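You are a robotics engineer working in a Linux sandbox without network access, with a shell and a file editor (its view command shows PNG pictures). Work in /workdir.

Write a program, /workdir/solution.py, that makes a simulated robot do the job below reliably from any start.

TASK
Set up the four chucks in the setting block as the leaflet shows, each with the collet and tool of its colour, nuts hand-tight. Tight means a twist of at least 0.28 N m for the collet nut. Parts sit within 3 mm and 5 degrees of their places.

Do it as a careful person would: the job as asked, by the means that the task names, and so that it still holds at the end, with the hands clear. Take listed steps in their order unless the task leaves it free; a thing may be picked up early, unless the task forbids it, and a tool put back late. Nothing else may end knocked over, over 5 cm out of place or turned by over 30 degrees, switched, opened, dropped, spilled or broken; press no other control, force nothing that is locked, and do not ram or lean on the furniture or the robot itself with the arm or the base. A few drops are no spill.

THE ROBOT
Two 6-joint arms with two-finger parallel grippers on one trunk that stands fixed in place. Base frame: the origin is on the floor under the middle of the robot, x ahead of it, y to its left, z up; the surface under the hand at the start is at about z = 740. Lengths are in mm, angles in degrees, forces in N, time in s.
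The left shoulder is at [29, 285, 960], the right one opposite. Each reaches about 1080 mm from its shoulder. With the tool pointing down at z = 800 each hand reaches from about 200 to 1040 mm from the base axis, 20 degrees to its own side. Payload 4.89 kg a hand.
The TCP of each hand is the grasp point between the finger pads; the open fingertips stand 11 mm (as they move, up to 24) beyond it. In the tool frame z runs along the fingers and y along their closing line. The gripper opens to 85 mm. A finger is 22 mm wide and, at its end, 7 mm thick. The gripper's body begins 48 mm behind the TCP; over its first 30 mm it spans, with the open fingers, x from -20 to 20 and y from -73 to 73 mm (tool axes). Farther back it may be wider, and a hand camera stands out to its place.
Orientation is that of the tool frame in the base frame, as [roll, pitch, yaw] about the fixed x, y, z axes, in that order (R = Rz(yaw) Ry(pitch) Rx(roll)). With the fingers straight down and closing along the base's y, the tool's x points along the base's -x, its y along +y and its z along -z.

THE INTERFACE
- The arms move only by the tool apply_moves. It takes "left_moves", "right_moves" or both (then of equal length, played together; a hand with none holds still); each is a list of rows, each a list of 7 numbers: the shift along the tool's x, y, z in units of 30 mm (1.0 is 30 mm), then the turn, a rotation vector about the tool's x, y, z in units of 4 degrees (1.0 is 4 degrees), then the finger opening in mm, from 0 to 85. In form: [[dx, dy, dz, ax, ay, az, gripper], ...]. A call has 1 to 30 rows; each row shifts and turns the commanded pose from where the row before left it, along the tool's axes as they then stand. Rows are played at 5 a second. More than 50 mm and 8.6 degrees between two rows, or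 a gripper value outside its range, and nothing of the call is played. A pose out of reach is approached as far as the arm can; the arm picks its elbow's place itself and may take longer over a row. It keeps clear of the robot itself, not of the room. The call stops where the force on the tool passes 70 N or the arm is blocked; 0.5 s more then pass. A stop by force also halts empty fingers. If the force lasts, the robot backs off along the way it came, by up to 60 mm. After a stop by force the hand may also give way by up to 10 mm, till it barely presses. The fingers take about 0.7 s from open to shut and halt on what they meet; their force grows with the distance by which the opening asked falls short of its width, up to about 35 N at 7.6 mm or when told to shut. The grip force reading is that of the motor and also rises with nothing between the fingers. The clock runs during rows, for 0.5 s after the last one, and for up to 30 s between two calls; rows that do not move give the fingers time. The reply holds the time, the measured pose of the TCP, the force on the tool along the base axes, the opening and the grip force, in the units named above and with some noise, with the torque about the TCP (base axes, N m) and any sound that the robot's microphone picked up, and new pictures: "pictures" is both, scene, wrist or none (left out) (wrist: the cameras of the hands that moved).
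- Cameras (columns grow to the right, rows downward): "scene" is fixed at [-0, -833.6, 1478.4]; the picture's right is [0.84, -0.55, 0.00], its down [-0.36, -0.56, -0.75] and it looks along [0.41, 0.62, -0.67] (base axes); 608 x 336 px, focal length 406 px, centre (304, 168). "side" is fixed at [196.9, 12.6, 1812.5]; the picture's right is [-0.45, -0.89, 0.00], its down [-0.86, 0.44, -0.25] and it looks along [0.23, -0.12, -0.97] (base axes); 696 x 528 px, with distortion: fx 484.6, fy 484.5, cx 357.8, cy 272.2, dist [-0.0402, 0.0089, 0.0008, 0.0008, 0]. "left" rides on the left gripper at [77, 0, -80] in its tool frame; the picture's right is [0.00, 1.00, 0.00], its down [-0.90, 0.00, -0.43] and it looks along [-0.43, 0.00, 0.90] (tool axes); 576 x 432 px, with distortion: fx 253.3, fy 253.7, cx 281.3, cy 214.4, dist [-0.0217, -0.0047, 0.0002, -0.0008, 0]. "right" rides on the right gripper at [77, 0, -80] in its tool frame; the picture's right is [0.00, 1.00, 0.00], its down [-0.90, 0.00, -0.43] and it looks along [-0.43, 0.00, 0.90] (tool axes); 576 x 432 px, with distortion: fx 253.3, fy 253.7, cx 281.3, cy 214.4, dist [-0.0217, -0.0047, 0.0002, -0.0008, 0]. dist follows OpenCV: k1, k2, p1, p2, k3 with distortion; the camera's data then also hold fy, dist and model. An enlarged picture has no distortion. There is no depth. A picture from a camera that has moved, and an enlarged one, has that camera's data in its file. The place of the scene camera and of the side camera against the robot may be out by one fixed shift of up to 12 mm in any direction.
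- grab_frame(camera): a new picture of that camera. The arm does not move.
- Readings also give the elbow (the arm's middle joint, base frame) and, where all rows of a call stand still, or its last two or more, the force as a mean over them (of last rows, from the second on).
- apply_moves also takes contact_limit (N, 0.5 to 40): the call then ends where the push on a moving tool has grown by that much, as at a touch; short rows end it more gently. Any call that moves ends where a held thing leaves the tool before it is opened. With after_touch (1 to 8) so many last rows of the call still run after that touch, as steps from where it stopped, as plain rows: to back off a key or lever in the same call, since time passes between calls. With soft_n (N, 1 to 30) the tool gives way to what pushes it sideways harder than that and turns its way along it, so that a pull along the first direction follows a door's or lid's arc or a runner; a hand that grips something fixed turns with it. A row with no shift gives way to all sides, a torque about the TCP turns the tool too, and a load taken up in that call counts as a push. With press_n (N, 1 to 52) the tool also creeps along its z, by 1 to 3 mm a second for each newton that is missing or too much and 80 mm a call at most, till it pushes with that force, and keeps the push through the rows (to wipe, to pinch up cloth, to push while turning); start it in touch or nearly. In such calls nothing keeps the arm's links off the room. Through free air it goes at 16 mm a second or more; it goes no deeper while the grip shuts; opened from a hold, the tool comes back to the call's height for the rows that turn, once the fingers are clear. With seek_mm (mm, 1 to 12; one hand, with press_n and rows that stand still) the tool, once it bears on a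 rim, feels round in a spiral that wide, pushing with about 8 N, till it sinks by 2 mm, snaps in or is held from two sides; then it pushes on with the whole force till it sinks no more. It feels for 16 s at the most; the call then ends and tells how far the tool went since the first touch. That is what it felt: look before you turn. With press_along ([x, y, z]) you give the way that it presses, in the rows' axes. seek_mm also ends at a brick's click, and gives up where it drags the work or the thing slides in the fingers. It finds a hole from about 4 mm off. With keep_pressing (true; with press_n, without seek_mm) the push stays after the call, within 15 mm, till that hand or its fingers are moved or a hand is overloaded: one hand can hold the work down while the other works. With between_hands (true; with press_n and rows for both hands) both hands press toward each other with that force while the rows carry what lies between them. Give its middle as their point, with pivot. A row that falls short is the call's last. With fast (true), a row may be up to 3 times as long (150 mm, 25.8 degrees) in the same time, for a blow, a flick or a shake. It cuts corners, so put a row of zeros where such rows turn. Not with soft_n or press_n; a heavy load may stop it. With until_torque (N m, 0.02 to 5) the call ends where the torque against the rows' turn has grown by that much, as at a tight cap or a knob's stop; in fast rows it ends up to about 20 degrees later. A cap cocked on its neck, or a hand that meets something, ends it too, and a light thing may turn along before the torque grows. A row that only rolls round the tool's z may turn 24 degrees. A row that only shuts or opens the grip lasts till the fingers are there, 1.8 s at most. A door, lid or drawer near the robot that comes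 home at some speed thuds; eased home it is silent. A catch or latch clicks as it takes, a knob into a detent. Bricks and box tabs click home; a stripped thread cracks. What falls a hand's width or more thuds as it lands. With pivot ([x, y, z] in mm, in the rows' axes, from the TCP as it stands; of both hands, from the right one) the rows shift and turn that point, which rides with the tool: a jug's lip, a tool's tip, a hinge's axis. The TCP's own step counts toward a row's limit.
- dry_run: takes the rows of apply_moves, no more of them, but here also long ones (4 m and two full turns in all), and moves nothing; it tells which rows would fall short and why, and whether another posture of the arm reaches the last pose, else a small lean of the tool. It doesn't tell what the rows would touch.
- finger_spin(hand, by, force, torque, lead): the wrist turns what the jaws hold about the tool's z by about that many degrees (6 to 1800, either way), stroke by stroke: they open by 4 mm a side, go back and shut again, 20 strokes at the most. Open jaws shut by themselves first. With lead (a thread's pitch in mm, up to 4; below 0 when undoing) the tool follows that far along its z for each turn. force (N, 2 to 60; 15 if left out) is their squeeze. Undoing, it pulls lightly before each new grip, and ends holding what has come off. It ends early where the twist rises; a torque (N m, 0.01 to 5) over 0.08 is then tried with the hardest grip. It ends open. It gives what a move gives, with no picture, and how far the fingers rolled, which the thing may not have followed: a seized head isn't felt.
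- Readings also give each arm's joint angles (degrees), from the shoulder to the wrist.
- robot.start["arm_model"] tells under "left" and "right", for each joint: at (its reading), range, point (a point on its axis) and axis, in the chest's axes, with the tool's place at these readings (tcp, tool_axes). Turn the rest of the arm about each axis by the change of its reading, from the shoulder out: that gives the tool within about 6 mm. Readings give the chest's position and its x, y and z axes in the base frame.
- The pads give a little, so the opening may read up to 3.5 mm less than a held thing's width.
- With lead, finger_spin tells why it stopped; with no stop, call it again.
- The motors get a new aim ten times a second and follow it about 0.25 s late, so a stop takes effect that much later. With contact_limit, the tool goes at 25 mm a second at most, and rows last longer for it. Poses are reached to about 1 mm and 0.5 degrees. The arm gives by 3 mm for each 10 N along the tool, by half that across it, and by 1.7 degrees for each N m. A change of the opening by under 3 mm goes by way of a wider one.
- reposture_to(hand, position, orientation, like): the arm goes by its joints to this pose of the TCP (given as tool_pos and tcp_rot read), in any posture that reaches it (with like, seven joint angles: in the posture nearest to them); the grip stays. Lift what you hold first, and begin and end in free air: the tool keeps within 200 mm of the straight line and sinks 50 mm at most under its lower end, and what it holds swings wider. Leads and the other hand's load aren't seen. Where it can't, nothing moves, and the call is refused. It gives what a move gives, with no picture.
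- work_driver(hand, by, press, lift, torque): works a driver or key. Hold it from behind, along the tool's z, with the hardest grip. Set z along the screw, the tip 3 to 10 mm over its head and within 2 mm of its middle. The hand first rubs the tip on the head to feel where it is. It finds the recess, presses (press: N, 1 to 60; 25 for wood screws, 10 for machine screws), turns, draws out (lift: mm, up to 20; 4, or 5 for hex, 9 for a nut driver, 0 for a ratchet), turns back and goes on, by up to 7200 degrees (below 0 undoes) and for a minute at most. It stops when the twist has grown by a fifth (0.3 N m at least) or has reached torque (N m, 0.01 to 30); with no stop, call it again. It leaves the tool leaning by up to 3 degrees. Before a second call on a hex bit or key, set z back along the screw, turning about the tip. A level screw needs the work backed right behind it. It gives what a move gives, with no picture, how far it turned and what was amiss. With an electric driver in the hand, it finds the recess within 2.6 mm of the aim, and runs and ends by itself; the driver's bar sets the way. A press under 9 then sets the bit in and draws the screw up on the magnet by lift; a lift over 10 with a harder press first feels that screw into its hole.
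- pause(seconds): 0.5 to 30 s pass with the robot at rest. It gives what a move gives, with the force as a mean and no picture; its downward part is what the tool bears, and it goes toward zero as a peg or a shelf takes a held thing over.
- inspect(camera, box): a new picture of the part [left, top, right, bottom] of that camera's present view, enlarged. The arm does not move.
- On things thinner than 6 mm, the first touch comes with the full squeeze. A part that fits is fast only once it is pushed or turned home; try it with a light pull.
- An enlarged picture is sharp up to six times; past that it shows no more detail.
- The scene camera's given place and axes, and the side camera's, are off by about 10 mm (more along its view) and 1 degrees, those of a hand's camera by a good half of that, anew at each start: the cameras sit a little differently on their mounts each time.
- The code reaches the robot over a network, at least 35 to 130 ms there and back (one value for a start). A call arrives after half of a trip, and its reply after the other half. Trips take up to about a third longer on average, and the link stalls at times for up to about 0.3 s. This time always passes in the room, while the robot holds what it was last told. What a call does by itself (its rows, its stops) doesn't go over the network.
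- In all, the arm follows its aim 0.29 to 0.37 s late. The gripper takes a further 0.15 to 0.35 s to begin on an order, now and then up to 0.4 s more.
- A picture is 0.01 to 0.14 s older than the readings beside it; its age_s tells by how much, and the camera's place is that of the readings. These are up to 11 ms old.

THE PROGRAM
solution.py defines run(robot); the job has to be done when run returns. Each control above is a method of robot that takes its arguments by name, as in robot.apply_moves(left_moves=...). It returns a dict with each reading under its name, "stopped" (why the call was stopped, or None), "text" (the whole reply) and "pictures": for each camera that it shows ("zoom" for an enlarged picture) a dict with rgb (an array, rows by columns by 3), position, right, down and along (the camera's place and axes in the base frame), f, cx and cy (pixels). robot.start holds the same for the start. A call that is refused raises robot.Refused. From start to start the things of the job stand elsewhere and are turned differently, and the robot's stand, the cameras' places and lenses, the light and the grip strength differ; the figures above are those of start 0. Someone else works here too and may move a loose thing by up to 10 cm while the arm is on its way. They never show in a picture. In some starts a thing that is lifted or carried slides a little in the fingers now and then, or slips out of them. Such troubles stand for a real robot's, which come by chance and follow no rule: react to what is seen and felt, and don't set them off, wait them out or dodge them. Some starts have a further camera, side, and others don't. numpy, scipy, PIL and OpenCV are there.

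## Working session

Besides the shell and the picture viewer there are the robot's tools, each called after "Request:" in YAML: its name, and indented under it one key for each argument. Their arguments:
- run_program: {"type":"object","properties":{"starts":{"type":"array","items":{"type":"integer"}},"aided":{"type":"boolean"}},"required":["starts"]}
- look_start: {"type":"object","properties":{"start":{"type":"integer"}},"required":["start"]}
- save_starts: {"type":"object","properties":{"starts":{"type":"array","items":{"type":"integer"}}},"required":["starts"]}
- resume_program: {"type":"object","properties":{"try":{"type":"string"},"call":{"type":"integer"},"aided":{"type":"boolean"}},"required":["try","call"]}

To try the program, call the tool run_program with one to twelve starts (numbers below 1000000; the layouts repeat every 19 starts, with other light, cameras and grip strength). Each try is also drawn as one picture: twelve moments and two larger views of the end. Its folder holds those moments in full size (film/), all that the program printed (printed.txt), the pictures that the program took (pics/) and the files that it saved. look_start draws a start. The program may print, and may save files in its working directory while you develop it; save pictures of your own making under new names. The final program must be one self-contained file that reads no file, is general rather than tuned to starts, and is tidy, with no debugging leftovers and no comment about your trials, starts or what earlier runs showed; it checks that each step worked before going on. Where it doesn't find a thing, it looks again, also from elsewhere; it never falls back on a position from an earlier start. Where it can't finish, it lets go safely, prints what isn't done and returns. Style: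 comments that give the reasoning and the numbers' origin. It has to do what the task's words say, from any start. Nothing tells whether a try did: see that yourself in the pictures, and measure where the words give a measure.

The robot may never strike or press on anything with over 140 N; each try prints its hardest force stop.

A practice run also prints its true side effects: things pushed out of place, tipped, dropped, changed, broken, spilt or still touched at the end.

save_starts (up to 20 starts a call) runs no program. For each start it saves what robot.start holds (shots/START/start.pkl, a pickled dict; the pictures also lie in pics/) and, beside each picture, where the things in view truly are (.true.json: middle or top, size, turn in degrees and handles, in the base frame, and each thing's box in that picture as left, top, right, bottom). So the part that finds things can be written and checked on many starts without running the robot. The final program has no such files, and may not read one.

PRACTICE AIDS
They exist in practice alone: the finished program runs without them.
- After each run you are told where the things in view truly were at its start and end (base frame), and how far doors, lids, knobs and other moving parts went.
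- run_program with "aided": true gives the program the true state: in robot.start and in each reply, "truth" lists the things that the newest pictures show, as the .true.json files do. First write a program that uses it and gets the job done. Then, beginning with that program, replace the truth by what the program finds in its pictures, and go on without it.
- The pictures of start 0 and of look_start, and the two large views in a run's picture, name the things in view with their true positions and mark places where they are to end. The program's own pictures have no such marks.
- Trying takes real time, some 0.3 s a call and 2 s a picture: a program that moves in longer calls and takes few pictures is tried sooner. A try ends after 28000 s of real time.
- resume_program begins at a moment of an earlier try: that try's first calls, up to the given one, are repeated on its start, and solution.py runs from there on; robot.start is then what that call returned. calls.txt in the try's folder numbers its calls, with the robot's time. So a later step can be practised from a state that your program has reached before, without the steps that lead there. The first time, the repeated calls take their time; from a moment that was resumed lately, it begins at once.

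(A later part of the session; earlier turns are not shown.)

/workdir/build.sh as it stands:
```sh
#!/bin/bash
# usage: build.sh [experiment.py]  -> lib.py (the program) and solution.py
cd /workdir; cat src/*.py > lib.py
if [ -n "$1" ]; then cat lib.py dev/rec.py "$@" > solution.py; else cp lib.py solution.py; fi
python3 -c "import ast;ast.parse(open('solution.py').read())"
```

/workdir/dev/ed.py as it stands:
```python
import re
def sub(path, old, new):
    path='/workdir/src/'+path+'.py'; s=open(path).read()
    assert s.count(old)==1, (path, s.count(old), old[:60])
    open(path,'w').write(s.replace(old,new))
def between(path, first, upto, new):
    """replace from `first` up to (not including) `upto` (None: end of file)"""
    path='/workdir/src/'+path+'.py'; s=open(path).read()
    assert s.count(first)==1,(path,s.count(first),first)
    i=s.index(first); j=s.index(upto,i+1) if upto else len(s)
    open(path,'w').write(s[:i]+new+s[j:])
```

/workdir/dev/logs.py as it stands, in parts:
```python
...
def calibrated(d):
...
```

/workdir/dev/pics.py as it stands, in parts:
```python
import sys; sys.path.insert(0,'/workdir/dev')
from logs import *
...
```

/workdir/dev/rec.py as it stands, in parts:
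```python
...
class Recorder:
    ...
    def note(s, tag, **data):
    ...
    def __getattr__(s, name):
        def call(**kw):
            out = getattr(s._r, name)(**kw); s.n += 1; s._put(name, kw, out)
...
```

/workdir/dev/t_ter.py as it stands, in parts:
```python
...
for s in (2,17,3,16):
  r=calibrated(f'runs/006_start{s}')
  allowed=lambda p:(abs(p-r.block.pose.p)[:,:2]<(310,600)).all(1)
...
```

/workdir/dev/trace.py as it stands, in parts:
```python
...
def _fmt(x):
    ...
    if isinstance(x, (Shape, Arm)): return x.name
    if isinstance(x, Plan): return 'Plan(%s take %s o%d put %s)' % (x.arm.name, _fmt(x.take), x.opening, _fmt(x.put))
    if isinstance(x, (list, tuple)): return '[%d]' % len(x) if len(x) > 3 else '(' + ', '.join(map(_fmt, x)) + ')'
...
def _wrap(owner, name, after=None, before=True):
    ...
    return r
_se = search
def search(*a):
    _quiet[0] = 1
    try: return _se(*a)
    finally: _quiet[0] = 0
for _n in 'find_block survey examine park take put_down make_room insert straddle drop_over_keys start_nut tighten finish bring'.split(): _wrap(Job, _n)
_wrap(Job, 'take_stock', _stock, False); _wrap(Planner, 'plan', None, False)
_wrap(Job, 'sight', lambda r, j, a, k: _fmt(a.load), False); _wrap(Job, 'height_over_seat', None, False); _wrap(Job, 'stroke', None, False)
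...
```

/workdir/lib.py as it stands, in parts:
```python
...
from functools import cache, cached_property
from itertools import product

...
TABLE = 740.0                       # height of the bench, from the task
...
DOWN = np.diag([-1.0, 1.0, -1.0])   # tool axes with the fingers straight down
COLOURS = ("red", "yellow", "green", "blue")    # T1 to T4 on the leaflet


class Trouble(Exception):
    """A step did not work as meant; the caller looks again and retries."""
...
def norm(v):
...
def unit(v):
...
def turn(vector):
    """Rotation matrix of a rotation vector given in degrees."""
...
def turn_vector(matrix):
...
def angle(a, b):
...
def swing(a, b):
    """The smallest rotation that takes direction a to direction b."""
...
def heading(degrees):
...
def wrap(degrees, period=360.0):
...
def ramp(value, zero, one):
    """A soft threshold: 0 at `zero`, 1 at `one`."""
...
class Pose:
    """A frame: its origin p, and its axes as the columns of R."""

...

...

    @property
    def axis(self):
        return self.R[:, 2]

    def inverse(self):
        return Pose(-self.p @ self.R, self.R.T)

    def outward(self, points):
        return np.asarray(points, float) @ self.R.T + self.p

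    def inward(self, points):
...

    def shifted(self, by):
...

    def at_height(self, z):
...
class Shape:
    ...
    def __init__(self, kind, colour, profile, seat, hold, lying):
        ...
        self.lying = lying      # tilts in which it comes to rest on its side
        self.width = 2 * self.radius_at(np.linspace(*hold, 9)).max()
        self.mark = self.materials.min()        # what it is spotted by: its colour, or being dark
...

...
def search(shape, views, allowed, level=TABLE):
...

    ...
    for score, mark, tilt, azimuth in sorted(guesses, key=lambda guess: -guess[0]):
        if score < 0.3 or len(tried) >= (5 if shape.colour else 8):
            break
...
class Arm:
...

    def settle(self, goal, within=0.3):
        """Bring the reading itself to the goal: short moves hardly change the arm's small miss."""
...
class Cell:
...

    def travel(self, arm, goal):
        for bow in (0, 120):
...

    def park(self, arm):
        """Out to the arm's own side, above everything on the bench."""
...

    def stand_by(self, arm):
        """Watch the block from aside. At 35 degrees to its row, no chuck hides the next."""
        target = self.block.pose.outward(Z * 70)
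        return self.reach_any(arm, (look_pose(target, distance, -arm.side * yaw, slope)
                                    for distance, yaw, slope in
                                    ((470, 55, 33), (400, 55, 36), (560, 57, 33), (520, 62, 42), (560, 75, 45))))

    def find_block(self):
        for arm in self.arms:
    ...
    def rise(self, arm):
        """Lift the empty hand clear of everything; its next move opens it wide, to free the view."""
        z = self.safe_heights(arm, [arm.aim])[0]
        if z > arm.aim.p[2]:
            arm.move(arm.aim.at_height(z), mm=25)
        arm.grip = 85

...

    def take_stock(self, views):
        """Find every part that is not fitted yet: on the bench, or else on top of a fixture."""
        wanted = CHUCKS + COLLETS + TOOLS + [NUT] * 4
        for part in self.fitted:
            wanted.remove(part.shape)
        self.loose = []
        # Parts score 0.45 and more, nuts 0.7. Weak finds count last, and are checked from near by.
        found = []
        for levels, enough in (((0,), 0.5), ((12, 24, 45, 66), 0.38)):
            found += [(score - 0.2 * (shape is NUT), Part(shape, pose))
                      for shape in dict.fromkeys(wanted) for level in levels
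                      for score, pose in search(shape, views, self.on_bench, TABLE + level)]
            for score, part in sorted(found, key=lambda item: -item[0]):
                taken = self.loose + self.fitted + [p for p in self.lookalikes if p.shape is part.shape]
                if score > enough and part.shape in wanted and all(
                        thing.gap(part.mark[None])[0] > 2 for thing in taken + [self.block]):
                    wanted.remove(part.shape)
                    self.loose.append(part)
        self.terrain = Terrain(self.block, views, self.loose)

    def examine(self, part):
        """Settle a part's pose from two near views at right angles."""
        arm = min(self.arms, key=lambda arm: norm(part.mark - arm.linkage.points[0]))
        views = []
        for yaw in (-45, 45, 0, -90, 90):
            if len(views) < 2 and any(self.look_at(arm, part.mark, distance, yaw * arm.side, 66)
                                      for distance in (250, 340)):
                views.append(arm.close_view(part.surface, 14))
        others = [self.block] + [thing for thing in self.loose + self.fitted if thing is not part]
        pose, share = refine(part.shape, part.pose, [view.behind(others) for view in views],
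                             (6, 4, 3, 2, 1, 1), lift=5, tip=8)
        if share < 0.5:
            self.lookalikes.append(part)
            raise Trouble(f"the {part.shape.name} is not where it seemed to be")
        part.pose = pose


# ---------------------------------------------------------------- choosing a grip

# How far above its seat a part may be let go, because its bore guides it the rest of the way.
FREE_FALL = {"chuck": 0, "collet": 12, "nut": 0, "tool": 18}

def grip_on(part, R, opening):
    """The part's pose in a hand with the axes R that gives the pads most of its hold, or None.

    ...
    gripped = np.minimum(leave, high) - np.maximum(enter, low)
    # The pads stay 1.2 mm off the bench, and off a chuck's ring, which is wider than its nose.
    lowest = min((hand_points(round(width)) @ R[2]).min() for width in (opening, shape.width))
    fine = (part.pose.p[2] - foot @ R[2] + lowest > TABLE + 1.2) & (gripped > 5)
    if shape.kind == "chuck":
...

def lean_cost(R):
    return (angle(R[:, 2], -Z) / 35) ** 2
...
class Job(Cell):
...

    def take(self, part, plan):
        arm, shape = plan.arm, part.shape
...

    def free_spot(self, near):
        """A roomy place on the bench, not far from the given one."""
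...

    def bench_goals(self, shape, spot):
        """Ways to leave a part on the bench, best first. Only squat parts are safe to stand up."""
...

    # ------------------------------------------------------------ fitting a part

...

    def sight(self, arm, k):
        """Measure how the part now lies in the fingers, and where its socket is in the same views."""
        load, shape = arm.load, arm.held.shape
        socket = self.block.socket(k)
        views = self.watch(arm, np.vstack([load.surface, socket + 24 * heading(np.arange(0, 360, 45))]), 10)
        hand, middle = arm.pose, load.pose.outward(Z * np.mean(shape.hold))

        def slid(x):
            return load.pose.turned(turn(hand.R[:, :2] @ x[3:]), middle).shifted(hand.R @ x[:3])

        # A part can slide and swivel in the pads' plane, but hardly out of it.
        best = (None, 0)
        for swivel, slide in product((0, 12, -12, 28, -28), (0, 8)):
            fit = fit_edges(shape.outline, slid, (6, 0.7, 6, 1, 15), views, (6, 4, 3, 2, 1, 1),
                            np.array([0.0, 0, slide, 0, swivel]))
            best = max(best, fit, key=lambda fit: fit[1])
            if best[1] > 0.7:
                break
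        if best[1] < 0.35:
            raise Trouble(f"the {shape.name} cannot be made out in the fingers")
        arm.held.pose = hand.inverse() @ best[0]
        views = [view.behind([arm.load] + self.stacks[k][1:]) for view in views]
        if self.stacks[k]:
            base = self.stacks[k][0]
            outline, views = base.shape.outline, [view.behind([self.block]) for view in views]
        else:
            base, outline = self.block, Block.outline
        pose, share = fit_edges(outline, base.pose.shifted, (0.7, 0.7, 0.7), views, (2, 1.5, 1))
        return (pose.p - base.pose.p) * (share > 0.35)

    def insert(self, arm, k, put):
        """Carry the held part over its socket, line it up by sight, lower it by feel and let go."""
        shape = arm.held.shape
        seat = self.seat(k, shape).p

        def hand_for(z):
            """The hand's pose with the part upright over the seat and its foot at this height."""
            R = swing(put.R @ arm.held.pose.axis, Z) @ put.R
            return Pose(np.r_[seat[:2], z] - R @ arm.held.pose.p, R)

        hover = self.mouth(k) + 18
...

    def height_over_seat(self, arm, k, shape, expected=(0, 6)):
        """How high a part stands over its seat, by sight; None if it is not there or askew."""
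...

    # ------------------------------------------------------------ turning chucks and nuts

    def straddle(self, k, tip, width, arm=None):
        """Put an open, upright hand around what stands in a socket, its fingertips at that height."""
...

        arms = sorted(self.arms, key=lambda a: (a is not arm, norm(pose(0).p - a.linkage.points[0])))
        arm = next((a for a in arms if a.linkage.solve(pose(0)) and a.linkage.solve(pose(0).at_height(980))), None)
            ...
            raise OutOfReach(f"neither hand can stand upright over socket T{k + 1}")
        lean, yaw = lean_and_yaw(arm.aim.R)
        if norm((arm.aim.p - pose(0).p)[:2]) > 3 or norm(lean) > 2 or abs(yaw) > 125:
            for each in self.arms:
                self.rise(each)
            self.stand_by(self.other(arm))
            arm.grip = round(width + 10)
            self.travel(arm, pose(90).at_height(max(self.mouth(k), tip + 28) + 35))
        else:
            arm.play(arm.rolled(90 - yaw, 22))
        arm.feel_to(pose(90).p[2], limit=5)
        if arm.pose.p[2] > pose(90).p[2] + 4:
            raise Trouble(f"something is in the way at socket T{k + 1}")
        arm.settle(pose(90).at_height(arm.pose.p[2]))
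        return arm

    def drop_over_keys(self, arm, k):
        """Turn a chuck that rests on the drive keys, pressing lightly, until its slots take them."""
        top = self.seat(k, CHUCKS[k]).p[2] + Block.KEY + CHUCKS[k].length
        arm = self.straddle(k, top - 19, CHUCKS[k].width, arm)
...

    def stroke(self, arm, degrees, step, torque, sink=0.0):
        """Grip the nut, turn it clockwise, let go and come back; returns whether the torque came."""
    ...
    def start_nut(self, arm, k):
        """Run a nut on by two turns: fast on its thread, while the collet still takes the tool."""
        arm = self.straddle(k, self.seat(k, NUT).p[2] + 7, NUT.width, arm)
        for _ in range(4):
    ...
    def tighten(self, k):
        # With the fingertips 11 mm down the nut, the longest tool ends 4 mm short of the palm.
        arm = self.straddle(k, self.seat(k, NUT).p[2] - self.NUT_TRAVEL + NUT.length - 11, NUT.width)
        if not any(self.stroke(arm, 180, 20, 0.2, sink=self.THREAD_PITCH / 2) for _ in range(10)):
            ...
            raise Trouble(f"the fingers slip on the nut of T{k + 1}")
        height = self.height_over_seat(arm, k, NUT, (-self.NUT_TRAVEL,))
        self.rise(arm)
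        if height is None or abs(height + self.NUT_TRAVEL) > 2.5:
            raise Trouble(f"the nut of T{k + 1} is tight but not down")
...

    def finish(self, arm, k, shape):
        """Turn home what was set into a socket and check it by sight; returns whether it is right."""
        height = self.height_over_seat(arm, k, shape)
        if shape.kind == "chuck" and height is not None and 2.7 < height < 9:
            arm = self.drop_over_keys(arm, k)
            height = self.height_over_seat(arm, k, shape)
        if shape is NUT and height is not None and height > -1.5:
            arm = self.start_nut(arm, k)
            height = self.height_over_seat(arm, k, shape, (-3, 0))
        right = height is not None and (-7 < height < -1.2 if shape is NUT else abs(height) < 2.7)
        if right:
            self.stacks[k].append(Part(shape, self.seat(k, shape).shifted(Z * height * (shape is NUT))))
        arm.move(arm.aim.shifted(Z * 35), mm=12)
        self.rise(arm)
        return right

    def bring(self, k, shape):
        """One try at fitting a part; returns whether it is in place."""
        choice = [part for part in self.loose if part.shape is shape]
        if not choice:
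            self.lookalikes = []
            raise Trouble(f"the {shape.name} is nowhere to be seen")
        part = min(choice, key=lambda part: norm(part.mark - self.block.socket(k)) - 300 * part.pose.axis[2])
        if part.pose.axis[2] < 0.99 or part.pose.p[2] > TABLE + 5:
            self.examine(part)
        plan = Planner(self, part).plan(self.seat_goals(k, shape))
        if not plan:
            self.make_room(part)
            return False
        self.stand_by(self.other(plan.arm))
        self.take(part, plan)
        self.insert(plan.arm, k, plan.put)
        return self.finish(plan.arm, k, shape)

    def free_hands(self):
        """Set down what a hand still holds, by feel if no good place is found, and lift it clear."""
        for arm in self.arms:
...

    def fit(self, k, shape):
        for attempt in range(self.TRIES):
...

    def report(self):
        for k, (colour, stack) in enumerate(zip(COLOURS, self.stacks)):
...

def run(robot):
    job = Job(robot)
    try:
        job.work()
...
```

```bash
cd /workdir && rm -f .gitignore && mkdir -p bak && cp lib.py bak/lib_012.py && python3 - <<'EOF'
import sys; sys.path.insert(0,'/workdir/dev')
from ed import *
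sub('42_search','(5 if shape.colour else 8)','(5 if shape.colour else 14)')
between('60_cell','    def travel(','    def park(','''    def travel(self, arm, goal, onward=None, insist=True):
        """Go to the goal if it, and the way onward from there, are in reach; returns whether so.

        With `insist`, the other arm has to make way.
        """
        beyond = steps(goal, [onward]) if onward else []
        for bow in (0, 120):
            path = self.path(arm, goal, bow)
            objection = arm.objection(path + beyond)
            if insist and "other arm" in objection:
                self.park(self.other(arm))
                objection, insist = arm.objection(path + beyond), False
            if not objection:
                if arm.play(path):
                    raise Trouble(f"the {arm.name} arm was stopped on its way")
                return True
        return False

    def reach_any(self, arm, goals, insist=True):
        """Go to the first of the goals that the arm can reach; returns whether there was one."""
        for goal in goals:
            if norm(goal.p - arm.aim.p) < 4 and norm(turn_vector(goal.R @ arm.aim.R.T)) < 1:
                return True
            if (arm.linkage.solve(goal) and self.safe_heights(arm, [goal])[0] <= goal.p[2]
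                    and self.travel(arm, goal, insist=insist)):
                return True
        return False

''')
between('60_cell','    def stand_by(','    def find_block(','''    def stand_by(self, arm):
        """Watch the block from aside. At 35 degrees to its row, no chuck hides the next."""
        target = self.block.pose.outward(Z * 70)
        stations = (470, 55, 33), (400, 55, 36), (560, 57, 33), (520, 62, 42), (560, 75, 45)
        return self.reach_any(arm, (look_pose(target, distance, -arm.side * yaw, slope)
                                    for distance, yaw, slope in stations), insist=False)

''')
between('60_cell','    def take_stock(',None,'''    def take_stock(self, views):
        """Find every part that is not fitted yet, and map what else stands about."""
        wanted = CHUCKS + COLLETS + TOOLS + [NUT] * 4
        for part in self.fitted:
            wanted.remove(part.shape)
        self.loose = []
        around = [view.behind(self.fitted) for view in views]
        # Parts on the bench score 0.45 and more, nuts 0.7.
        for score, part in best_first((score - 0.2 * (shape is NUT), Part(shape, pose))
                                      for shape in dict.fromkeys(wanted)
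                                      for score, pose in search(shape, around, self.on_bench)):
            taken = self.loose + self.fitted + [other for other in self.lookalikes if other.shape is part.shape]
            if score > 0.42 and part.shape in wanted and all(
                    thing.gap(part.mark[None])[0] > 2 for thing in taken + [self.block]):
                wanted.remove(part.shape)
                self.loose.append(part)
        self.terrain = Terrain(self.block, views, self.loose + self.fitted)
        for shape in wanted:
            if self.hunt(shape, views):
                self.terrain = Terrain(self.block, views, self.loose + self.fitted)

    def hunt(self, shape, views):
        """Look for a part that does not rest on the bench: it may lean, or lie on or in something."""
        views = [view.behind(self.loose + self.fitted) for view in views]
        marks = sightings(shape, views, self.on_bench)[:4 if shape.colour else 10]
        marks += [self.block.socket(k) + Z * (shape.seat + shape.mark_height + 5)
                  for k, stack in enumerate(self.stacks) if len(stack) == KINDS.index(shape.kind)]
        finds = [orient(shape, mark, near) for mark in marks if (near := nearest_views(views, mark, 3))]
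        for score, pose in best_first(finds)[:3]:
            part = Part(shape, pose)
            if score > 0.25 and self.examine(part):
                self.loose.append(part)
                return True
        return False

    def screens(self, part):
        return [self.block] + [other for other in self.loose + self.fitted if other is not part]

    def examine(self, part):
        """Settle a part's pose from three near views; returns whether it is that part at all."""
        shape, views = part.shape, []
        extent = max(shape.mark_height, shape.length - shape.mark_height, shape.radius)
        arms = sorted(self.arms, key=lambda arm: norm(part.mark - arm.linkage.points[0]))
        for arm, yaw in product(arms, (-70, 0, 70, 125, -125)):
            if len(views) < 3 and any(self.look_at(arm, part.mark, distance, yaw * arm.side, 60)
                                      for distance in (250, 340)):
                views.append(arm.close_view(part.mark, extent + 18).behind(self.screens(part)))
        if not views:
            return False
        pose, _ = refine(shape, part.pose, views, (4, 3, 2, 1, 1))
        score, pose = best_first([(likeness(shape, pose, views) + 0.02, pose), orient(shape, part.mark, views)])[0]
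        pose, share = refine(shape, pose, views, (1, 1))
        part.pose = right_way_round(pose, views) if shape is NUT else pose
        return share > 0.5 and score > 0.4
''')
sub('10_base','''    # T1 to T4 on the leaflet
''','''    # T1 to T4 on the leaflet
KINDS = ("chuck", "collet", "nut", "tool")      # in the leaflet's order
''')

between('70_plan','def grip_on(','    """The part','def grip_on(part, R, opening, floor):\n')
sub('70_plan','''    # The pads stay 1.2 mm off the bench, and''','''    # The pads stay 1.2 mm over the floor, and''')
sub('70_plan','lowest > TABLE + 1.2','lowest > floor + 1.2')
between('70_plan','def lean_cost(',None,'''def sagged(held, R, tilt):
    """A held part's pose in a hand with the axes R, once it has swung down to at most this tilt."""
    up = unit(R[2] * (1, 0, 1))
    way = unit(np.cross(held.pose.axis, up))
    return held.pose.turned(turn(way * max(angle(held.pose.axis, up) - tilt, 0)), held.handle)


def lean_cost(R):
    lean = angle(R[:, 2], -Z)
    return lean / 50 + (lean / 42) ** 2


def crowding(gap):
    """The cost of passing this near to something; under 1 mm is out of the question."""
    return 12 * np.exp(-gap / 4) if gap > 1 else np.inf


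class Plan:
    """A way to take a part: the arm, its pose and opening, and the part's pose in the hand."""

    def __init__(self, arm, take, opening, grip):
        self.arm, self.take, self.opening, self.grip = arm, take, opening, grip


class Planner:
    """Finds the cheapest ways to bring one part to any of some goal poses."""

    def __init__(self, cell, part, goals, ignored=None):
        self.cell, self.part, self.shape, self.goals = cell, part, part.shape, goals
        self.others = [thing for thing in cell.loose + cell.fitted if thing not in (part, ignored)]

    def posture_cost(self, arm, pose):
        solved = arm.linkage.solve(pose)
        if not solved or not arm.linkage.solve(pose.at_height(max(pose.p[2] + 90, 960))):
            return np.inf
        joints, points = solved
        # The wrist's joints and the forearm are at most 60 mm in radius.
        links = np.vstack([points[3:5], np.linspace(points[2], points[3], 5)])
        room = min(self.cell.terrain.gap(links).min(), links[:, 2].min() - TABLE - 40) - 60
        # The arm folds onto itself at an elbow angle of 158 degrees, and its wrist locks near 0 and 180.
        strain = 6 * ramp(joints[2], 145, 160) + 2 * ramp(joints[2], 50, 20) + 6 * ramp(abs(joints[4] - 90), 55, 80)
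        # The other arm's shoulder sweeps a circle of 200 mm and cannot make way.
        strain += 10 * ramp(norm((links - self.cell.other(arm).linkage.points[0])[:, :2]).min(), 340, 220)
        return strain + crowding(room) + abs(joints[0]) / 50 + abs(joints[5]) / 150

    def releases(self, grip):
        """Hand poses for the goals as (cost, pose), each raised as far as the fingers need."""
        points, pads = (hand_points(round(self.shape.width + spare)) for spare in (8, 0))
        for goal in self.goals:
            pose = goal @ grip.inverse()
            if angle(pose.axis, -Z) > 92:
                continue
            below = [part for part in self.cell.fitted if norm((part.pose.p - goal.p)[:2]) < 10]
            rise = next((rise for rise in range(0, FREE_FALL[self.shape.kind] + 1, 2) if all(
                part.gap(pose.outward(pads) + Z * rise).min() > 1 for part in below)), None)
            if rise is not None and pose.outward(points)[:, 2].min() + rise > TABLE:
                pose = pose.shifted(Z * rise)
                gap = self.cell.clearance(pose.outward(points), [p for p in self.others if p not in below])
                yield crowding(gap) + lean_cost(pose.R) + rise / 10, pose

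    def puts(self, arm, grip, R, most):
        """The best poses for letting go as (cost, pose), for a hand that now has the axes R."""
        sight, best = heading(arm.side * 55), []

        def bother(pose):
            # The other hand's camera sees a slide in the grip best when it looks along the closing line.
            hidden = 1 - abs(pose.R[:, 1] @ sight) + 3 * max(-pose.axis @ sight, 0)
            return hidden + abs(wrap(lean_and_yaw(pose.R)[1] - lean_and_yaw(R)[1])) / 180

        for cost, pose in cheapest((cost + bother(pose), pose) for cost, pose in self.releases(grip)):
            if len(best) < most or cost < best[-1][0]:
                best = cheapest(best + [(cost + self.posture_cost(arm, pose), pose)])[:most]
        return best

    def takings(self, floor):
        """Hand poses on the part that keep the fingers over the floor, as (cost, pose, opening, grip)."""
        for R, spare in product(approaches(self.part), (14, 7)):
            opening = round(self.shape.width + spare)
            found = grip_on(self.part, R, opening, floor)
            if found:
                grip, gripped = found
                pose = Pose(self.part.pose.p - R @ grip.p, R)
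                points = pose.outward(hand_points(opening))
                if self.part.gap(points).min() > 0.5:
                    cost = crowding(self.cell.clearance(points, self.others)) + lean_cost(R)
                    yield cost + 3 * (1 - gripped) + (spare < 10), pose, opening, grip

    def plans_for(self, arm, takings):
        best, puts = [], {}
        for cost, take, opening, grip in takings:
            carried = sagged(Part(self.shape, grip), take.R, self.shape.steepest)
            least = min(lean_cost(goal.R @ carried.R.T) for goal in self.goals[:2])
            if len(best) == 3 and cost + least >= best[-1][0]:
                continue
            cost += self.posture_cost(arm, take)
            if cost + least < (best[-1][0] if len(best) == 3 else np.inf):
                key = (*(carried.p / 3).round(), *carried.axis.round(1))
                if key not in puts:
                    puts[key] = self.puts(arm, carried, take.R, 1)
                best += [(cost + more, Plan(arm, take, opening, grip)) for more, _ in puts[key]]
                best = cheapest(best)[:3]
        return best

    def plans(self):
        """Up to three plans for each arm, best first. A part on a fixture needs a shallower grip."""
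        for floor in (TABLE, *(self.part.handle[2] + rise for rise in (-9, -5, -2))):
            takings = cheapest(self.takings(max(floor, TABLE)))
            plans = cheapest(plan for arm in self.cell.arms for plan in self.plans_for(arm, takings))
            if plans:
                break
        return [plan for _, plan in plans]
''')
sub('35_shapes','''        self.width = 2''','''        # A chuck's 4.2 N swivels it in the pads until it hangs about 35 degrees off the vertical.
        self.steepest = 35 if kind == "chuck" else 180
        self.width = 2''')
sub('44_terrain','''    @property
    def surface(self):''','''    @property
    def handle(self):
        return self.pose.outward(Z * np.mean(self.shape.hold))

    @property
    def standing(self):
        return self.pose.axis[2] > 0.995

    @property
    def surface(self):''')

between('80_job','    def take(','    def free_spot(','''    def approach(self, part, plans):
        """Bring a hand over the part by the first plan in reach, and fit the plan to a look from there."""
        for plan in plans:
            arm = plan.arm
            self.stand_by(self.other(arm))
            above = max(self.safe_heights(arm, [plan.take])[0], plan.take.p[2] + 40)
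            if self.travel(arm, plan.take.at_height(above), onward=plan.take):
                break
        else:
            return None
        # Someone may have moved the part meanwhile.
        views = [arm.close_view(part.surface, 12).behind(self.screens(part))]
        pose, share = refine(part.shape, part.pose, views, (4, 3, 2, 1, 1), lift=0.3, tip=0.3)
        if share < 0.5:
            self.lookalikes.append(part)
            raise Trouble(f"the {part.shape.name} is no longer where it was")
        plan.take = pose @ part.pose.inverse() @ plan.take
        part.pose = pose
        return plan

    def take(self, part, plan):
        arm, shape, take = plan.arm, part.shape, plan.take
        arm.grip = plan.opening
        arm.play(steps(arm.aim, [take.at_height(arm.aim.p[2])] * 4))
        arm.feel_to(take.p[2] + 2, limit=5)
        if arm.pose.p[2] > take.p[2] + 5:
            raise Trouble(f"something is in the way of the {shape.name}")
        arm.settle(take.at_height(arm.pose.p[2]), within=1.2)
        arm.feel_to(take.p[2], limit=4, mm=1.5)
        stopped = arm.set_grip(0)
        if stopped or not -3.5 < arm.opening - shape.width < 2.5:
            arm.let_go(plan.opening)
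            raise Trouble(f"the fingers did not close on the {shape.name}")
        # The pads centre the part between them and leave it otherwise as it stood.
        seen = arm.pose.inverse() @ part.pose
        grip = Pose(seen.p * (1, 0, 1), swing(plan.grip.axis, seen.axis * (1, 0, 1)) @ plan.grip.R)
        arm.held = Part(shape, sagged(Part(shape, grip), take.R, shape.steepest))
        self.loose.remove(part)
        # A chuck that lay on its side is lifted until it could hang straight, and then looked at.
        swings = shape.kind == "chuck" and not part.standing
        if arm.play(steps(arm.aim, [arm.aim.shifted(Z * (105 if swings else 24))], mm=8)):
            arm.let_go(plan.opening)
            raise Trouble(f"the {shape.name} is caught")
        if swings:
            self.check_grip(arm, [arm.close_view(arm.load.surface, 25)])

    def check_grip(self, arm, views):
        """Measure how the part lies in the fingers: it can slide and swivel in the pads' plane."""
        load, shape, hand = arm.load, arm.held.shape, arm.pose

        def slid(x):
            return load.pose.turned(turn(hand.R[:, :2] @ x[3:]), load.handle).shifted(hand.R @ x[:3])

        def fitted(x):
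            pose, share = fit_edges(shape.outline, slid, (6, 0.7, 6, 1, 15), views, (5, 3, 2, 1, 1), x)
            return share + likeness(shape, pose, views), pose

        starts = [np.r_[-slide * hand.R[2] * (1, 0, 1), 0, swivel]
                  for swivel, slide in product(range(-48, 49, 6), (0, 5, 10, 15))]
        starts = best_first((likeness(shape, slid(x), views), x) for x in starts)[:4]
        score, pose = best_first(fitted(x) for x in [np.zeros(5)] + [x for _, x in starts])[0]
        if score < 0.7:
            raise Trouble(f"the {shape.name} cannot be made out in the fingers")
        arm.held.pose = hand.inverse() @ pose

''')
between('80_job','    def bench_goals(','    # ------------------------------------------------------------ fitting','''    def bench_goals(self, shape, near):
        """Sets of poses for leaving a part on the bench, best first. Only squat parts are stood up."""
        spot, lying = self.free_spot(near), (shape.lying[0], -shape.lying[0])
        return [[shape.resting(spot, tilt, yaw).shifted(Z) for yaw in range(0, 360, 30) for tilt in tilts]
                for tilts in ([(0,), lying] if shape.length < 40 else [lying])]

    def put_down(self, arm):
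        """Leave what the hand holds on a free spot of the bench."""
        shape = arm.held.shape
        for near in (self.block.pose.outward(X * -150), arm.pose.p):
            for goals in self.bench_goals(shape, near):
                for _, put in Planner(self, arm.load, goals).puts(arm, arm.held.pose, arm.pose.R, 3):
                    if self.travel(arm, put.shifted(Z * 30), onward=put):
                        arm.feel_to(put.p[2] - 3, limit=6 if shape.kind == "chuck" else 3, mm=3)
                        arm.let_go(arm.opening + 10)
                        return
        raise Trouble(f"there is no room to put the {shape.name} down")

    def make_room(self, part, goals):
        """Where a part cannot go to its socket in one grip, move what hinders that, or lay it better."""
        near = sorted(self.loose, key=lambda other: other.gap(part.surface).min() + (other is not part))[1:4]
        blocking = (other for other in near if Planner(self, part, goals, ignored=other).plans())
        for mover in chain(blocking, [part], near):
            for aside in self.bench_goals(mover.shape, self.block.pose.outward(X * -150)):
                plan = self.approach(mover, Planner(self, mover, aside).plans())
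                if plan:
                    self.take(mover, plan)
                    self.put_down(plan.arm)
                    return
        raise Trouble(f"the {part.shape.name} lies out of the fingers' reach")

''')
sub('10_base','from itertools import product','from itertools import chain, product')
between('80_job','    def sight(','    def height_over_seat(','''    def sight(self, arm, k):
        """Check the grip over a socket; returns the part's seat as the same views show it."""
        rim = self.block.socket(k) + 24 * heading(np.arange(0, 360, 45))
        views = self.watch(arm, np.vstack([arm.load.surface, rim]), 12)
        self.check_grip(arm, views)
        if arm.held.shape is NUT:
            arm.held.pose = arm.pose.inverse() @ right_way_round(arm.load.pose, views)
        views = [view.behind([arm.load] + self.stacks[k][1:]) for view in views]
        if self.stacks[k]:
            base = self.stacks[k][0]
            outline, views = base.shape.outline, [view.behind([self.block]) for view in views]
        else:
            base, outline = self.block, Block.outline
        pose, share = fit_edges(outline, base.pose.shifted, (0.7, 0.7, 0.7), views, (2, 1.5, 1))
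        return self.seat(k, arm.held.shape).p + (pose.p - base.pose.p) * (share > 0.35)

    def hover(self, arm, k):
        """Carry the held part to 18 mm over its socket, upright."""
        planner = Planner(self, arm.load, self.seat_goals(k, arm.held.shape))
        for _, put in planner.puts(arm, arm.held.pose, arm.pose.R, 5):
            if self.travel(arm, put.shifted(Z * (self.mouth(k) + 18 - (put @ arm.held.pose).p[2])), onward=put):
                return
        raise Trouble(f"the {arm.held.shape.name} cannot be brought to its socket in this grip")

    def lower(self, arm, seat):
        """Lower the held part by feel; returns whether it went in. If not, the hand goes back up."""
        shape, start = arm.held.shape, arm.aim
        R = swing(arm.load.pose.axis, Z) @ arm.pose.R
        seated = Pose(seat - R @ arm.held.pose.p, R)
        # Where the narrow fit begins, and how near its seat the part must get, both over the seat.
        entry, enough = {"chuck": (9, 8.5), "collet": (14, 13), "nut": (5, 2), "tool": (34, 22)}[shape.kind]

        def left():
            return arm.pose.p[2] - seated.p[2]

        arm.settle(seated.at_height(arm.pose.p[2]), within=2)
        if not arm.feel_to(seated.p[2] + entry + 2.5, limit=4):
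            for push in (4, 6, 8):
                arm.settle(seated.shifted(Z * max(left(), entry + 2)), within=0.4 if shape.kind == "tool" else 0.7)
                # The first few mm go in a move of their own, in which the arm strays least.
                if not arm.feel_to(seated.p[2] + entry - 4, limit=push, mm=2):
                    arm.feel_to(seated.p[2] - 2, limit=push, mm=3)
                if left() < enough:
                    return True
                arm.move(arm.aim.shifted(Z * 3))
        if shape.kind == "tool":
            arm.play([arm.aim] * 2, press_n=5, seek_mm=4)
        if left() < enough:
            return True
        arm.move(start, mm=15)
        return False

    def insert(self, arm, k):
        """Line the held part up over its socket by sight, lower it and let go."""
        for _ in range(4):
            self.hover(arm, k)
            seat = self.sight(arm, k)
            lined_up = angle(arm.load.pose.axis, Z) < 5 and norm((arm.load.pose.p - seat)[:2]) < 8
            if lined_up and self.lower(arm, seat):
                arm.let_go(arm.opening + 9)
                return
        raise Trouble(f"the {arm.held.shape.name} does not go in")

''')
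between('80_job','        arms = sorted(self.arms, key=lambda a: (a is not arm','        arm.feel_to(pose(90).p[2], limit=5)','''        lean, yaw = lean_and_yaw(arm.aim.R)
        if norm((arm.aim.p - pose(0).p)[:2]) < 3 and norm(lean) < 2 and abs(yaw) < 125:
            arm.play(arm.rolled(90 - yaw, 22))
        else:
            self.rise(arm)
            # A hand stands upright most easily about 550 mm from its base.
            for arm in sorted(self.arms, key=lambda arm: abs(norm((pose(0).p - arm.linkage.points[0])[:2]) - 550)):
                self.stand_by(self.other(arm))
                arm.grip = round(width + 10)
                if self.travel(arm, pose(90).at_height(max(self.mouth(k), tip + 28) + 35), onward=pose(90)):
                    break
            else:
                raise Trouble(f"neither hand can stand upright over socket T{k + 1}")
''')
sub('80_job','def straddle(self, k, tip, width, arm=None)','def straddle(self, arm, k, tip, width)')
between('80_job','        top = self.seat(k, CHUCKS[k])','    def stroke(','''        # The fingertips come down on the chuck's ring, so that they cannot slide any farther.
        shape = CHUCKS[k]
        ring = self.seat(k, shape).p[2] + Block.KEY + shape.hold[0] - 2
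        arm = self.straddle(arm, k, ring + 2, shape.width)
        arm.set_grip(0)
        start, way = arm.pose, -1
        # 10 N bends the arm by 3 mm, which pushes the slots in as they pass at 15 degrees a second.
        arm.play([arm.aim] * 2, press_n=10)
        for _ in range(9):
            # Between yaw 100 and -100 the camera stays on the near side, away from the leaflet.
            left = 100 - way * lean_and_yaw(arm.aim.R)[1]
            bumped = arm.play([arm.aim] * 2 + arm.rolled(way * min(left, 48), 3), press_n=10, until_torque=0.22)
            if arm.pose.p[2] - fingertip(shape.width) < ring - 3:
                break
            if bumped or left < 50:
                way = -way
            if norm((arm.pose.p - start.p)[:2]) > 0.7:
                arm.settle(Pose(start.p, tool_axes(lean_and_yaw(arm.aim.R)[1])), within=0.6)
        arm.let_go(shape.width + 10)
        return arm

''')
sub('80_job','self.straddle(k, self.seat(k, NUT).p[2] + 7, NUT.width, arm)','self.straddle(arm, k, self.seat(k, NUT).p[2] + 7, NUT.width)')
sub('80_job','self.straddle(k, self.seat(k, NUT).p[2] - self.NUT_TRAVEL','self.straddle(self.arms[0], k, self.seat(k, NUT).p[2] - self.NUT_TRAVEL')
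sub('80_job','arm.settle(pose(90).at_height(arm.pose.p[2]))','arm.settle(pose(90).at_height(arm.pose.p[2]), within=0.5)')
between('80_job','    def finish(','    def free_hands(','''    def finish(self, arm, k, shape):
        """Turn home what stands in a socket and check it by sight; returns whether it is right."""
        height = self.height_over_seat(arm, k, shape)
        for _ in range(3):
            if shape.kind == "chuck" and 3 < height < 9:
                arm = self.drop_over_keys(arm, k)
            elif shape is NUT and -1.5 < height < 6:        # a cocked nut rights itself when turned
                arm = self.start_nut(arm, k)
            else:
                break
            height = self.height_over_seat(arm, k, shape)
        right = -7 < height <= -1.5 if shape is NUT else abs(height) <= 3
        if right:
            self.stacks[k].append(Part(shape, self.seat(k, shape).shifted(Z * height * (shape is NUT))))
        self.rise(arm)
        return right

    def bring(self, k, shape):
        """One try at fitting a part; returns whether it is in place."""
        choice = [part for part in self.loose if part.shape is shape]
        if not choice:
            raise Trouble(f"the {shape.name} is nowhere to be seen")
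        part = min(choice, key=lambda part: norm(part.mark - self.block.socket(k)))
        if not part.standing and not self.examine(part):
            self.lookalikes.append(part)
            raise Trouble(f"the {shape.name} is not where it seemed to be")
        goals = self.seat_goals(k, shape)
        plan = self.approach(part, Planner(self, part, goals).plans())
        if not plan:
            self.make_room(part, goals)
            return False
        self.take(part, plan)
        self.insert(plan.arm, k)
        return self.finish(plan.arm, k, shape)

''')
between('80_job','    def fit(self','    def report(','''    def recover(self, k, shape):
        """After a try that did not end with the part in place, find out how things stand."""
        self.free_hands()
        arm = min(self.arms, key=lambda arm: norm(self.block.socket(k) - arm.linkage.points[0]))
        # A part that slips out over its socket often drops right into it.
        if self.look_at(arm, self.block.socket(k) + Z * 50, 260, 0, 60):
            self.finish(arm, k, shape)
        self.survey()

    def fit_all(self, step, shapes):
        """Fit one kind of part. Standing ones go first: they fall easily and hinder lying ones."""
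        tries = [0] * len(shapes)
        while pending := [k for k, stack in enumerate(self.stacks) if len(stack) == step and tries[k] < self.TRIES]:
            k = min(pending, key=lambda k: (tries[k] // 2, not any(
                part.standing for part in self.loose if part.shape is shapes[k])))
            tries[k] += 1
            if not self.attempt(self.bring, k, shapes[k]):
                self.attempt(self.recover, k, shapes[k])

    def attempt(self, action, k, *details):
        try:
            return action(k, *details)
        except Trouble as trouble:
            print(f"T{k + 1}: {trouble}")
            self.free_hands()
            return False

    def work(self):
        for attempt in range(3):
            with suppress(*[Trouble] * (attempt < 2)):
                self.get_bearings()
                break
        for step, shapes in enumerate((CHUCKS, COLLETS, [NUT] * 4, TOOLS)):
            self.fit_all(step, shapes)
        for k, _ in product(range(4), range(3)):
            if len(self.stacks[k]) == len(KINDS) and not self.tight[k]:
                self.attempt(self.tighten, k)

''')
between('80_job','    def height_over_seat(','    # ------------------------------------------------------------ turning','''    def height_over_seat(self, arm, k, shape):
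        """How high a part stands over its seat, by sight; infinite if it is not there or askew."""
        seat = self.seat(k, shape)
        views = self.watch(arm, [self.block.socket(k) + Z * 20, seat.outward(Z * shape.length)], 28)
        itself = next((part for part in self.stacks[k] if part.shape is shape), None)
        views = [view.behind(self.screens(itself)) for view in views]
        pose, share = max((refine(shape, seat.shifted(Z * z), views, (4, 3, 2, 1, 1), shift=0.8, lift=4, tip=1.5)
                           for z in ((-4, 1) if shape is NUT else (0, 6))), key=itemgetter(1))
        return pose.p[2] - seat.p[2] if share > 0.42 and angle(pose.axis, Z) < 7 else np.inf

''')
sub('80_job','self.height_over_seat(arm, k, NUT, (-self.NUT_TRAVEL,))','self.height_over_seat(arm, k, NUT)')
sub('80_job','if height is None or abs(height + self','if abs(height + self')
between('60_cell','        z = self.safe_heights(arm, [arm.aim])[0]','        arm.grip = 85','''        rise = self.safe_heights(arm, [arm.aim])[0] - arm.aim.p[2]
        if arm.grip < 85:       # it may be round a part that is not on record, so it backs off gently
            clear = arm.aim.shifted(Z * 36)
            arm.play(steps(arm.aim, [clear], mm=12) + steps(clear, [arm.aim.shifted(Z * max(rise, 70))], mm=25))
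        elif rise > 0:
            arm.move(arm.aim.shifted(Z * rise), mm=25)
''')
sub('50_arm','def settle(self, goal, within=0.3)','def settle(self, goal, within)')
EOF
python3 - <<'EOF'
s=open('/workdir/dev/trace.py').read()
s=s.replace("""'Plan(%s take %s o%d put %s)' % (x.arm.name, _fmt(x.take), x.opening, _fmt(x.put))""","""'Plan(%s %s o%d)' % (x.arm.name, _fmt(x.take), x.opening)""")
s=s.replace("_wrap(Planner, 'plan', None, False)","_wrap(Planner, 'plans', None, False); _wrap(Job, 'hover', lambda r, j, a, k: _fmt(a.pose), False)")
s=s.replace("take put_down make_room insert straddle drop_over_keys start_nut tighten finish bring'","take put_down make_room drop_over_keys start_nut tighten hunt recover bring'")
s=s.replace("""_se = search
def search(*a):
    _quiet[0] = 1
    try: return _se(*a)
    finally: _quiet[0] = 0
""","""def _hush(f):
    def g(*a):
        _quiet[0] += 1
        try: return f(*a)
        finally: _quiet[0] -= 1
    return g
search = _hush(search); orient = _hush(orient); Job.check_grip = _hush(Job.check_grip)
_wrap(None, 'orient', None, False)
def _grip(r, j, a, views):
    _R[0].note('fit', shape=a.held.shape.name, views=[v.n for v in views], p=a.load.pose.p, R=a.load.pose.R, share=0)
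    was = _was[0]; d = a.held.handle - was.handle
    return 'slid %s swung %.1f like %.2f' % (d, angle(was.pose.axis, a.held.pose.axis), likeness(a.held.shape, a.load.pose, views))
_was = [None]; _cg = Job.check_grip
def _check(j, a, v): _was[0] = copy(a.held); return _cg(j, a, v)
Job.check_grip = _check; _wrap(Job, 'check_grip', _grip, False)
""")
s=s.replace("""        def call""","""        def call""")
s=s.replace("""def run(robot):
    _R[0] = Recorder(robot)
""","""_at = Job.attempt
def _attempt(j, *a):
    if _time.time() - _R[0].t0 > LIMIT: raise Trouble('dev time limit')
    return _at(j, *a)
Job.attempt = _attempt; LIMIT = 3000; Job.TRIES = 4
def run(robot):
    _R[0] = Recorder(robot)
""")
open('/workdir/dev/trace.py','w').write(s)
EOF
cat > dev/t_plan.py <<'EOF'
import sys;sys.path.insert(0,'dev')
from logs import *
from lib import *
import time
Arm.objection=lambda a,p:''
Job.examine=lambda j,p:print('examine',p.shape.name,p.mark,p.pose.axis) or True
for s in map(int,sys.argv[1:]):
  r=calibrated(f'runs/006_start{s}');j=Job(r.robot);j.arms=[r.arms['right'],r.arms['left']];j.block=r.block
  t=time.time();j.take_stock(r.sv);o=['start %d %d %.0fs'%(s,len(j.loose),time.time()-t)];t=time.time()
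  for shapes in (CHUCKS,COLLETS,[NUT]*4,TOOLS):
    for k in sorted(range(4),key=lambda k:not any(p.standing for p in j.loose if p.shape is shapes[k])):
        sh=shapes[k];part=min([p for p in j.loose if p.shape is sh],key=lambda p:norm(p.mark-j.block.socket(k)))
        P=Planner(j,part,j.seat_goals(k,sh));ps=P.plans()
        f=lambda x:'%.0f/%.0f'%(angle(x.axis,-Z),lean_and_yaw(x.R)[1])
        if ps:
            p=ps[0];put=P.puts(p.arm,sagged(Part(sh,p.grip),p.take.R,sh.steepest),p.take.R,1)[0][1];g=j.clearance(p.take.outward(hand_points(p.opening)),P.others)
        if not ps or g<7 or angle(p.take.axis,-Z)>20 or not part.standing: o.append('%s%s %s'%(sh.name,'(L)'*int(not part.standing),'NONE' if not ps else '%s %s>%s g%.0f'%(p.arm.name[0],f(p.take),f(put),g)))
        j.loose.remove(part);j.stacks[k].append(Part(sh,j.seat(k,sh).shifted(-3*Z*(sh is NUT))))
  print(' | '.join(o),'%.0fs'%(time.time()-t),flush=True)
EOF
./build.sh dev/trace.py; export OMP_NUM_THREADS=1; (python3 dev/t_plan.py 0 1 2 3 4 & python3 dev/t_plan.py 5 11 13 16 17 18; wait) 2>&1 | tail -30
```

```text
Traceback (most recent call last):
  File "/workdir/dev/t_plan.py", line 8, in <module>
    r=calibrated(f'runs/006_start{s}');j=Job(r.robot);j.arms=[r.arms['right'],r.arms['left']];j.block=r.block
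  File "/workdir/dev/logs.py", line 38, in calibrated
    r=Run(d); pose,c=pickle.load(open('/workdir/cal006.pkl','rb'))[d]
  File "/workdir/dev/logs.py", line 17, in __init__
    s.dir=folder(r); s.L=load(r); s.robot=Rb(); s.robot.start=s.L[0][3]
                         ~~~~^^^
  File "/workdir/dev/logs.py", line 5, in load
    f=open(folder(r)+'/log.pkl','rb');L=[]
FileNotFoundError: [Errno 2] No such file or directory: 'runs/006_start5/log.pkl'
start 0 16 18s | green chuck(L) r 30/-21>16/30 g16 | blue chuck(L) r 24/30>36/45 g18 | green collet(L) l 50/176>37/-45 g138 31s
Traceback (most recent call last):
  File "/workdir/dev/t_plan.py", line 8, in <module>
    r=calibrated(f'runs/006_start{s}');j=Job(r.robot);j.arms=[r.arms['right'],r.arms['left']];j.block=r.block
  File "/workdir/dev/logs.py", line 38, in calibrated
    r=Run(d); pose,c=pickle.load(open('/workdir/cal006.pkl','rb'))[d]
  File "/workdir/dev/logs.py", line 17, in __init__
    s.dir=folder(r); s.L=load(r); s.robot=Rb(); s.robot.start=s.L[0][3]
                         ~~~~^^^
  File "/workdir/dev/logs.py", line 5, in load
    f=open(folder(r)+'/log.pkl','rb');L=[]
FileNotFoundError: [Errno 2] No such file or directory: 'runs/006_start1/log.pkl'
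```

```bash
cd /workdir && export OMP_NUM_THREADS=1; S=$(ls -d runs/006_start* | sed 's/.*start//' | sort -n | tr '\n' ' '); echo $S; cat > dev/t_hunt.py <<'EOF'
import sys;sys.path.insert(0,'dev')
from logs import *
from lib import *
import time
for s in map(int,sys.argv[1:]):
  r=calibrated(f'runs/006_start{s}');j=Job(r.robot);j.arms=[r.arms['right'],r.arms['left']];j.block=r.block
  j.take_stock(r.sv);o=[];t=time.time()
  for part in j.loose:
    if part.standing and np.random.rand()<.6: continue
    V=[v.behind([p for p in j.loose if p is not part]) for v in r.sv]
    M=sightings(part.shape,V,j.on_bench); d=[norm(m-part.mark) for m in M]
    if not M: o.append(part.shape.name+' NONE'); continue
    i=int(np.argmin(d)); sc,p=orient(part.shape,M[i],nearest_views(V,M[i],3))
    o.append('%s%s #%d/%d %.0fmm -> %.2f %.0fmm %.0fdeg'%(part.shape.name,'(L)'*int(not part.standing),i,len(M),d[i],sc,norm(Part(part.shape,p).mark-part.mark),angle(p.axis,part.pose.axis)))
  print(s,' | '.join(o),'%.1fs each'%((time.time()-t)/len(o)),flush=True)
EOF
(python3 dev/t_plan.py $(echo $S | cut -d' ' -f2-) & python3 dev/t_hunt.py 0 2 17 11; wait) 2>&1 | tail -30
```

```text
0 2 3 4 10 11 13 14 15 16 17 18
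0 nut #8/191 2mm -> 0.97 1mm 2deg | green collet(L) #1/3 6mm -> 0.83 0mm 2deg | blue chuck(L) #0/4 10mm -> 0.72 0mm 0deg | green tool #1/5 3mm -> 0.67 3mm 1deg | yellow collet #0/3 1mm -> 0.66 3mm 10deg | green chuck(L) #0/2 10mm -> 0.68 0mm 0deg | blue tool #1/4 6mm -> 0.42 1mm 0deg | yellow chuck #2/7 18mm -> 0.53 8mm 156deg 1.3s each
start 2 16 20s | green chuck(L) NONE | blue chuck(L) r 15/4>25/30 g9 | green collet r 30/30>30/30 g20 23s
2 nut #0/210 1mm -> 0.97 0mm 2deg | red collet #0/3 1mm -> 0.67 0mm 18deg | red tool #0/19 2mm -> 0.65 2mm 1deg | green chuck(L) #0/3 12mm -> 0.69 0mm 0deg | blue chuck(L) #0/5 5mm -> 0.69 1mm 1deg | blue collet #1/5 1mm -> 0.62 1mm 19deg | green collet #1/4 0mm -> 0.66 0mm 13deg | nut #5/212 2mm -> 0.84 0mm 1deg | red chuck #0/7 13mm -> 0.61 1mm 0deg | yellow tool #0/4 19mm -> 0.47 7mm 4deg | blue tool #1/5 4mm -> 0.47 0mm 0deg | yellow chuck #0/7 11mm -> 0.54 8mm 159deg 1.6s each
17 green chuck(L) #0/2 13mm -> 0.84 0mm 0deg | nut #1/157 1mm -> 0.96 0mm 1deg | nut #9/160 1mm -> 0.96 1mm 177deg | nut #0/158 1mm -> 0.97 0mm 180deg | red tool #0/26 2mm -> 0.72 1mm 1deg | green collet #0/4 2mm -> 0.62 0mm 25deg | yellow chuck #0/7 26mm -> 0.53 11mm 169deg 1.9s each
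start 3 16 18s | yellow chuck(L) r 12/65>35/60 g18 | blue chuck(L) r 25/-8>36/45 g14 | red collet r 30/15>30/30 g20 | green collet r 30/-15>30/30 g13 | blue tool r 30/-0>30/45 g30 36s
11 nut #0/183 2mm -> 0.99 1mm 179deg | nut #0/180 4mm -> 0.93 0mm 179deg | blue chuck(L) #0/2 6mm -> 0.76 0mm 0deg | green collet(L) #1/3 6mm -> 0.81 0mm 11deg | red tool #1/19 3mm -> 0.68 1mm 0deg | nut #0/183 2mm -> 0.90 0mm 2deg | blue collet #1/3 1mm -> 0.69 0mm 12deg | red chuck #0/5 15mm -> 0.64 0mm 0deg 2.3s each
start 4 16 22s | blue chuck(L) r 26/-69>26/0 g7 | green collet r 30/0>30/30 g25 29s
start 10 16 19s | red collet r 30/60>30/45 g7 | blue tool r 30/15>30/45 g30 28s
start 11 16 21s | blue chuck(L) l 10/-30>25/-30 g12 | blue collet r 30/0>30/30 g19 | green collet(L) NONE | blue tool r 0/-0>0/30 g3 23s
start 13 16 20s | yellow chuck(L) r 20/5>15/15 g30 | blue collet r 30/-15>30/30 g12 30s
start 14 16 20s 22s
start 15 16 15s | red collet r 45/15>45/30 g8 | blue collet r 30/-15>30/30 g12 | nut r 15/45>15/45 g6 | blue tool r 30/30>30/45 g21 28s
start 16 16 19s | green chuck(L) l 10/71>25/-30 g35 27s
start 17 16 18s | green chuck(L) l 10/92>25/-15 g23 | red tool r 30/30>30/30 g5 37s
start 18 16 20s | green chuck(L) l 10/90>25/-30 g48 | blue chuck(L) r 41/24>19/30 g16 30s
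```

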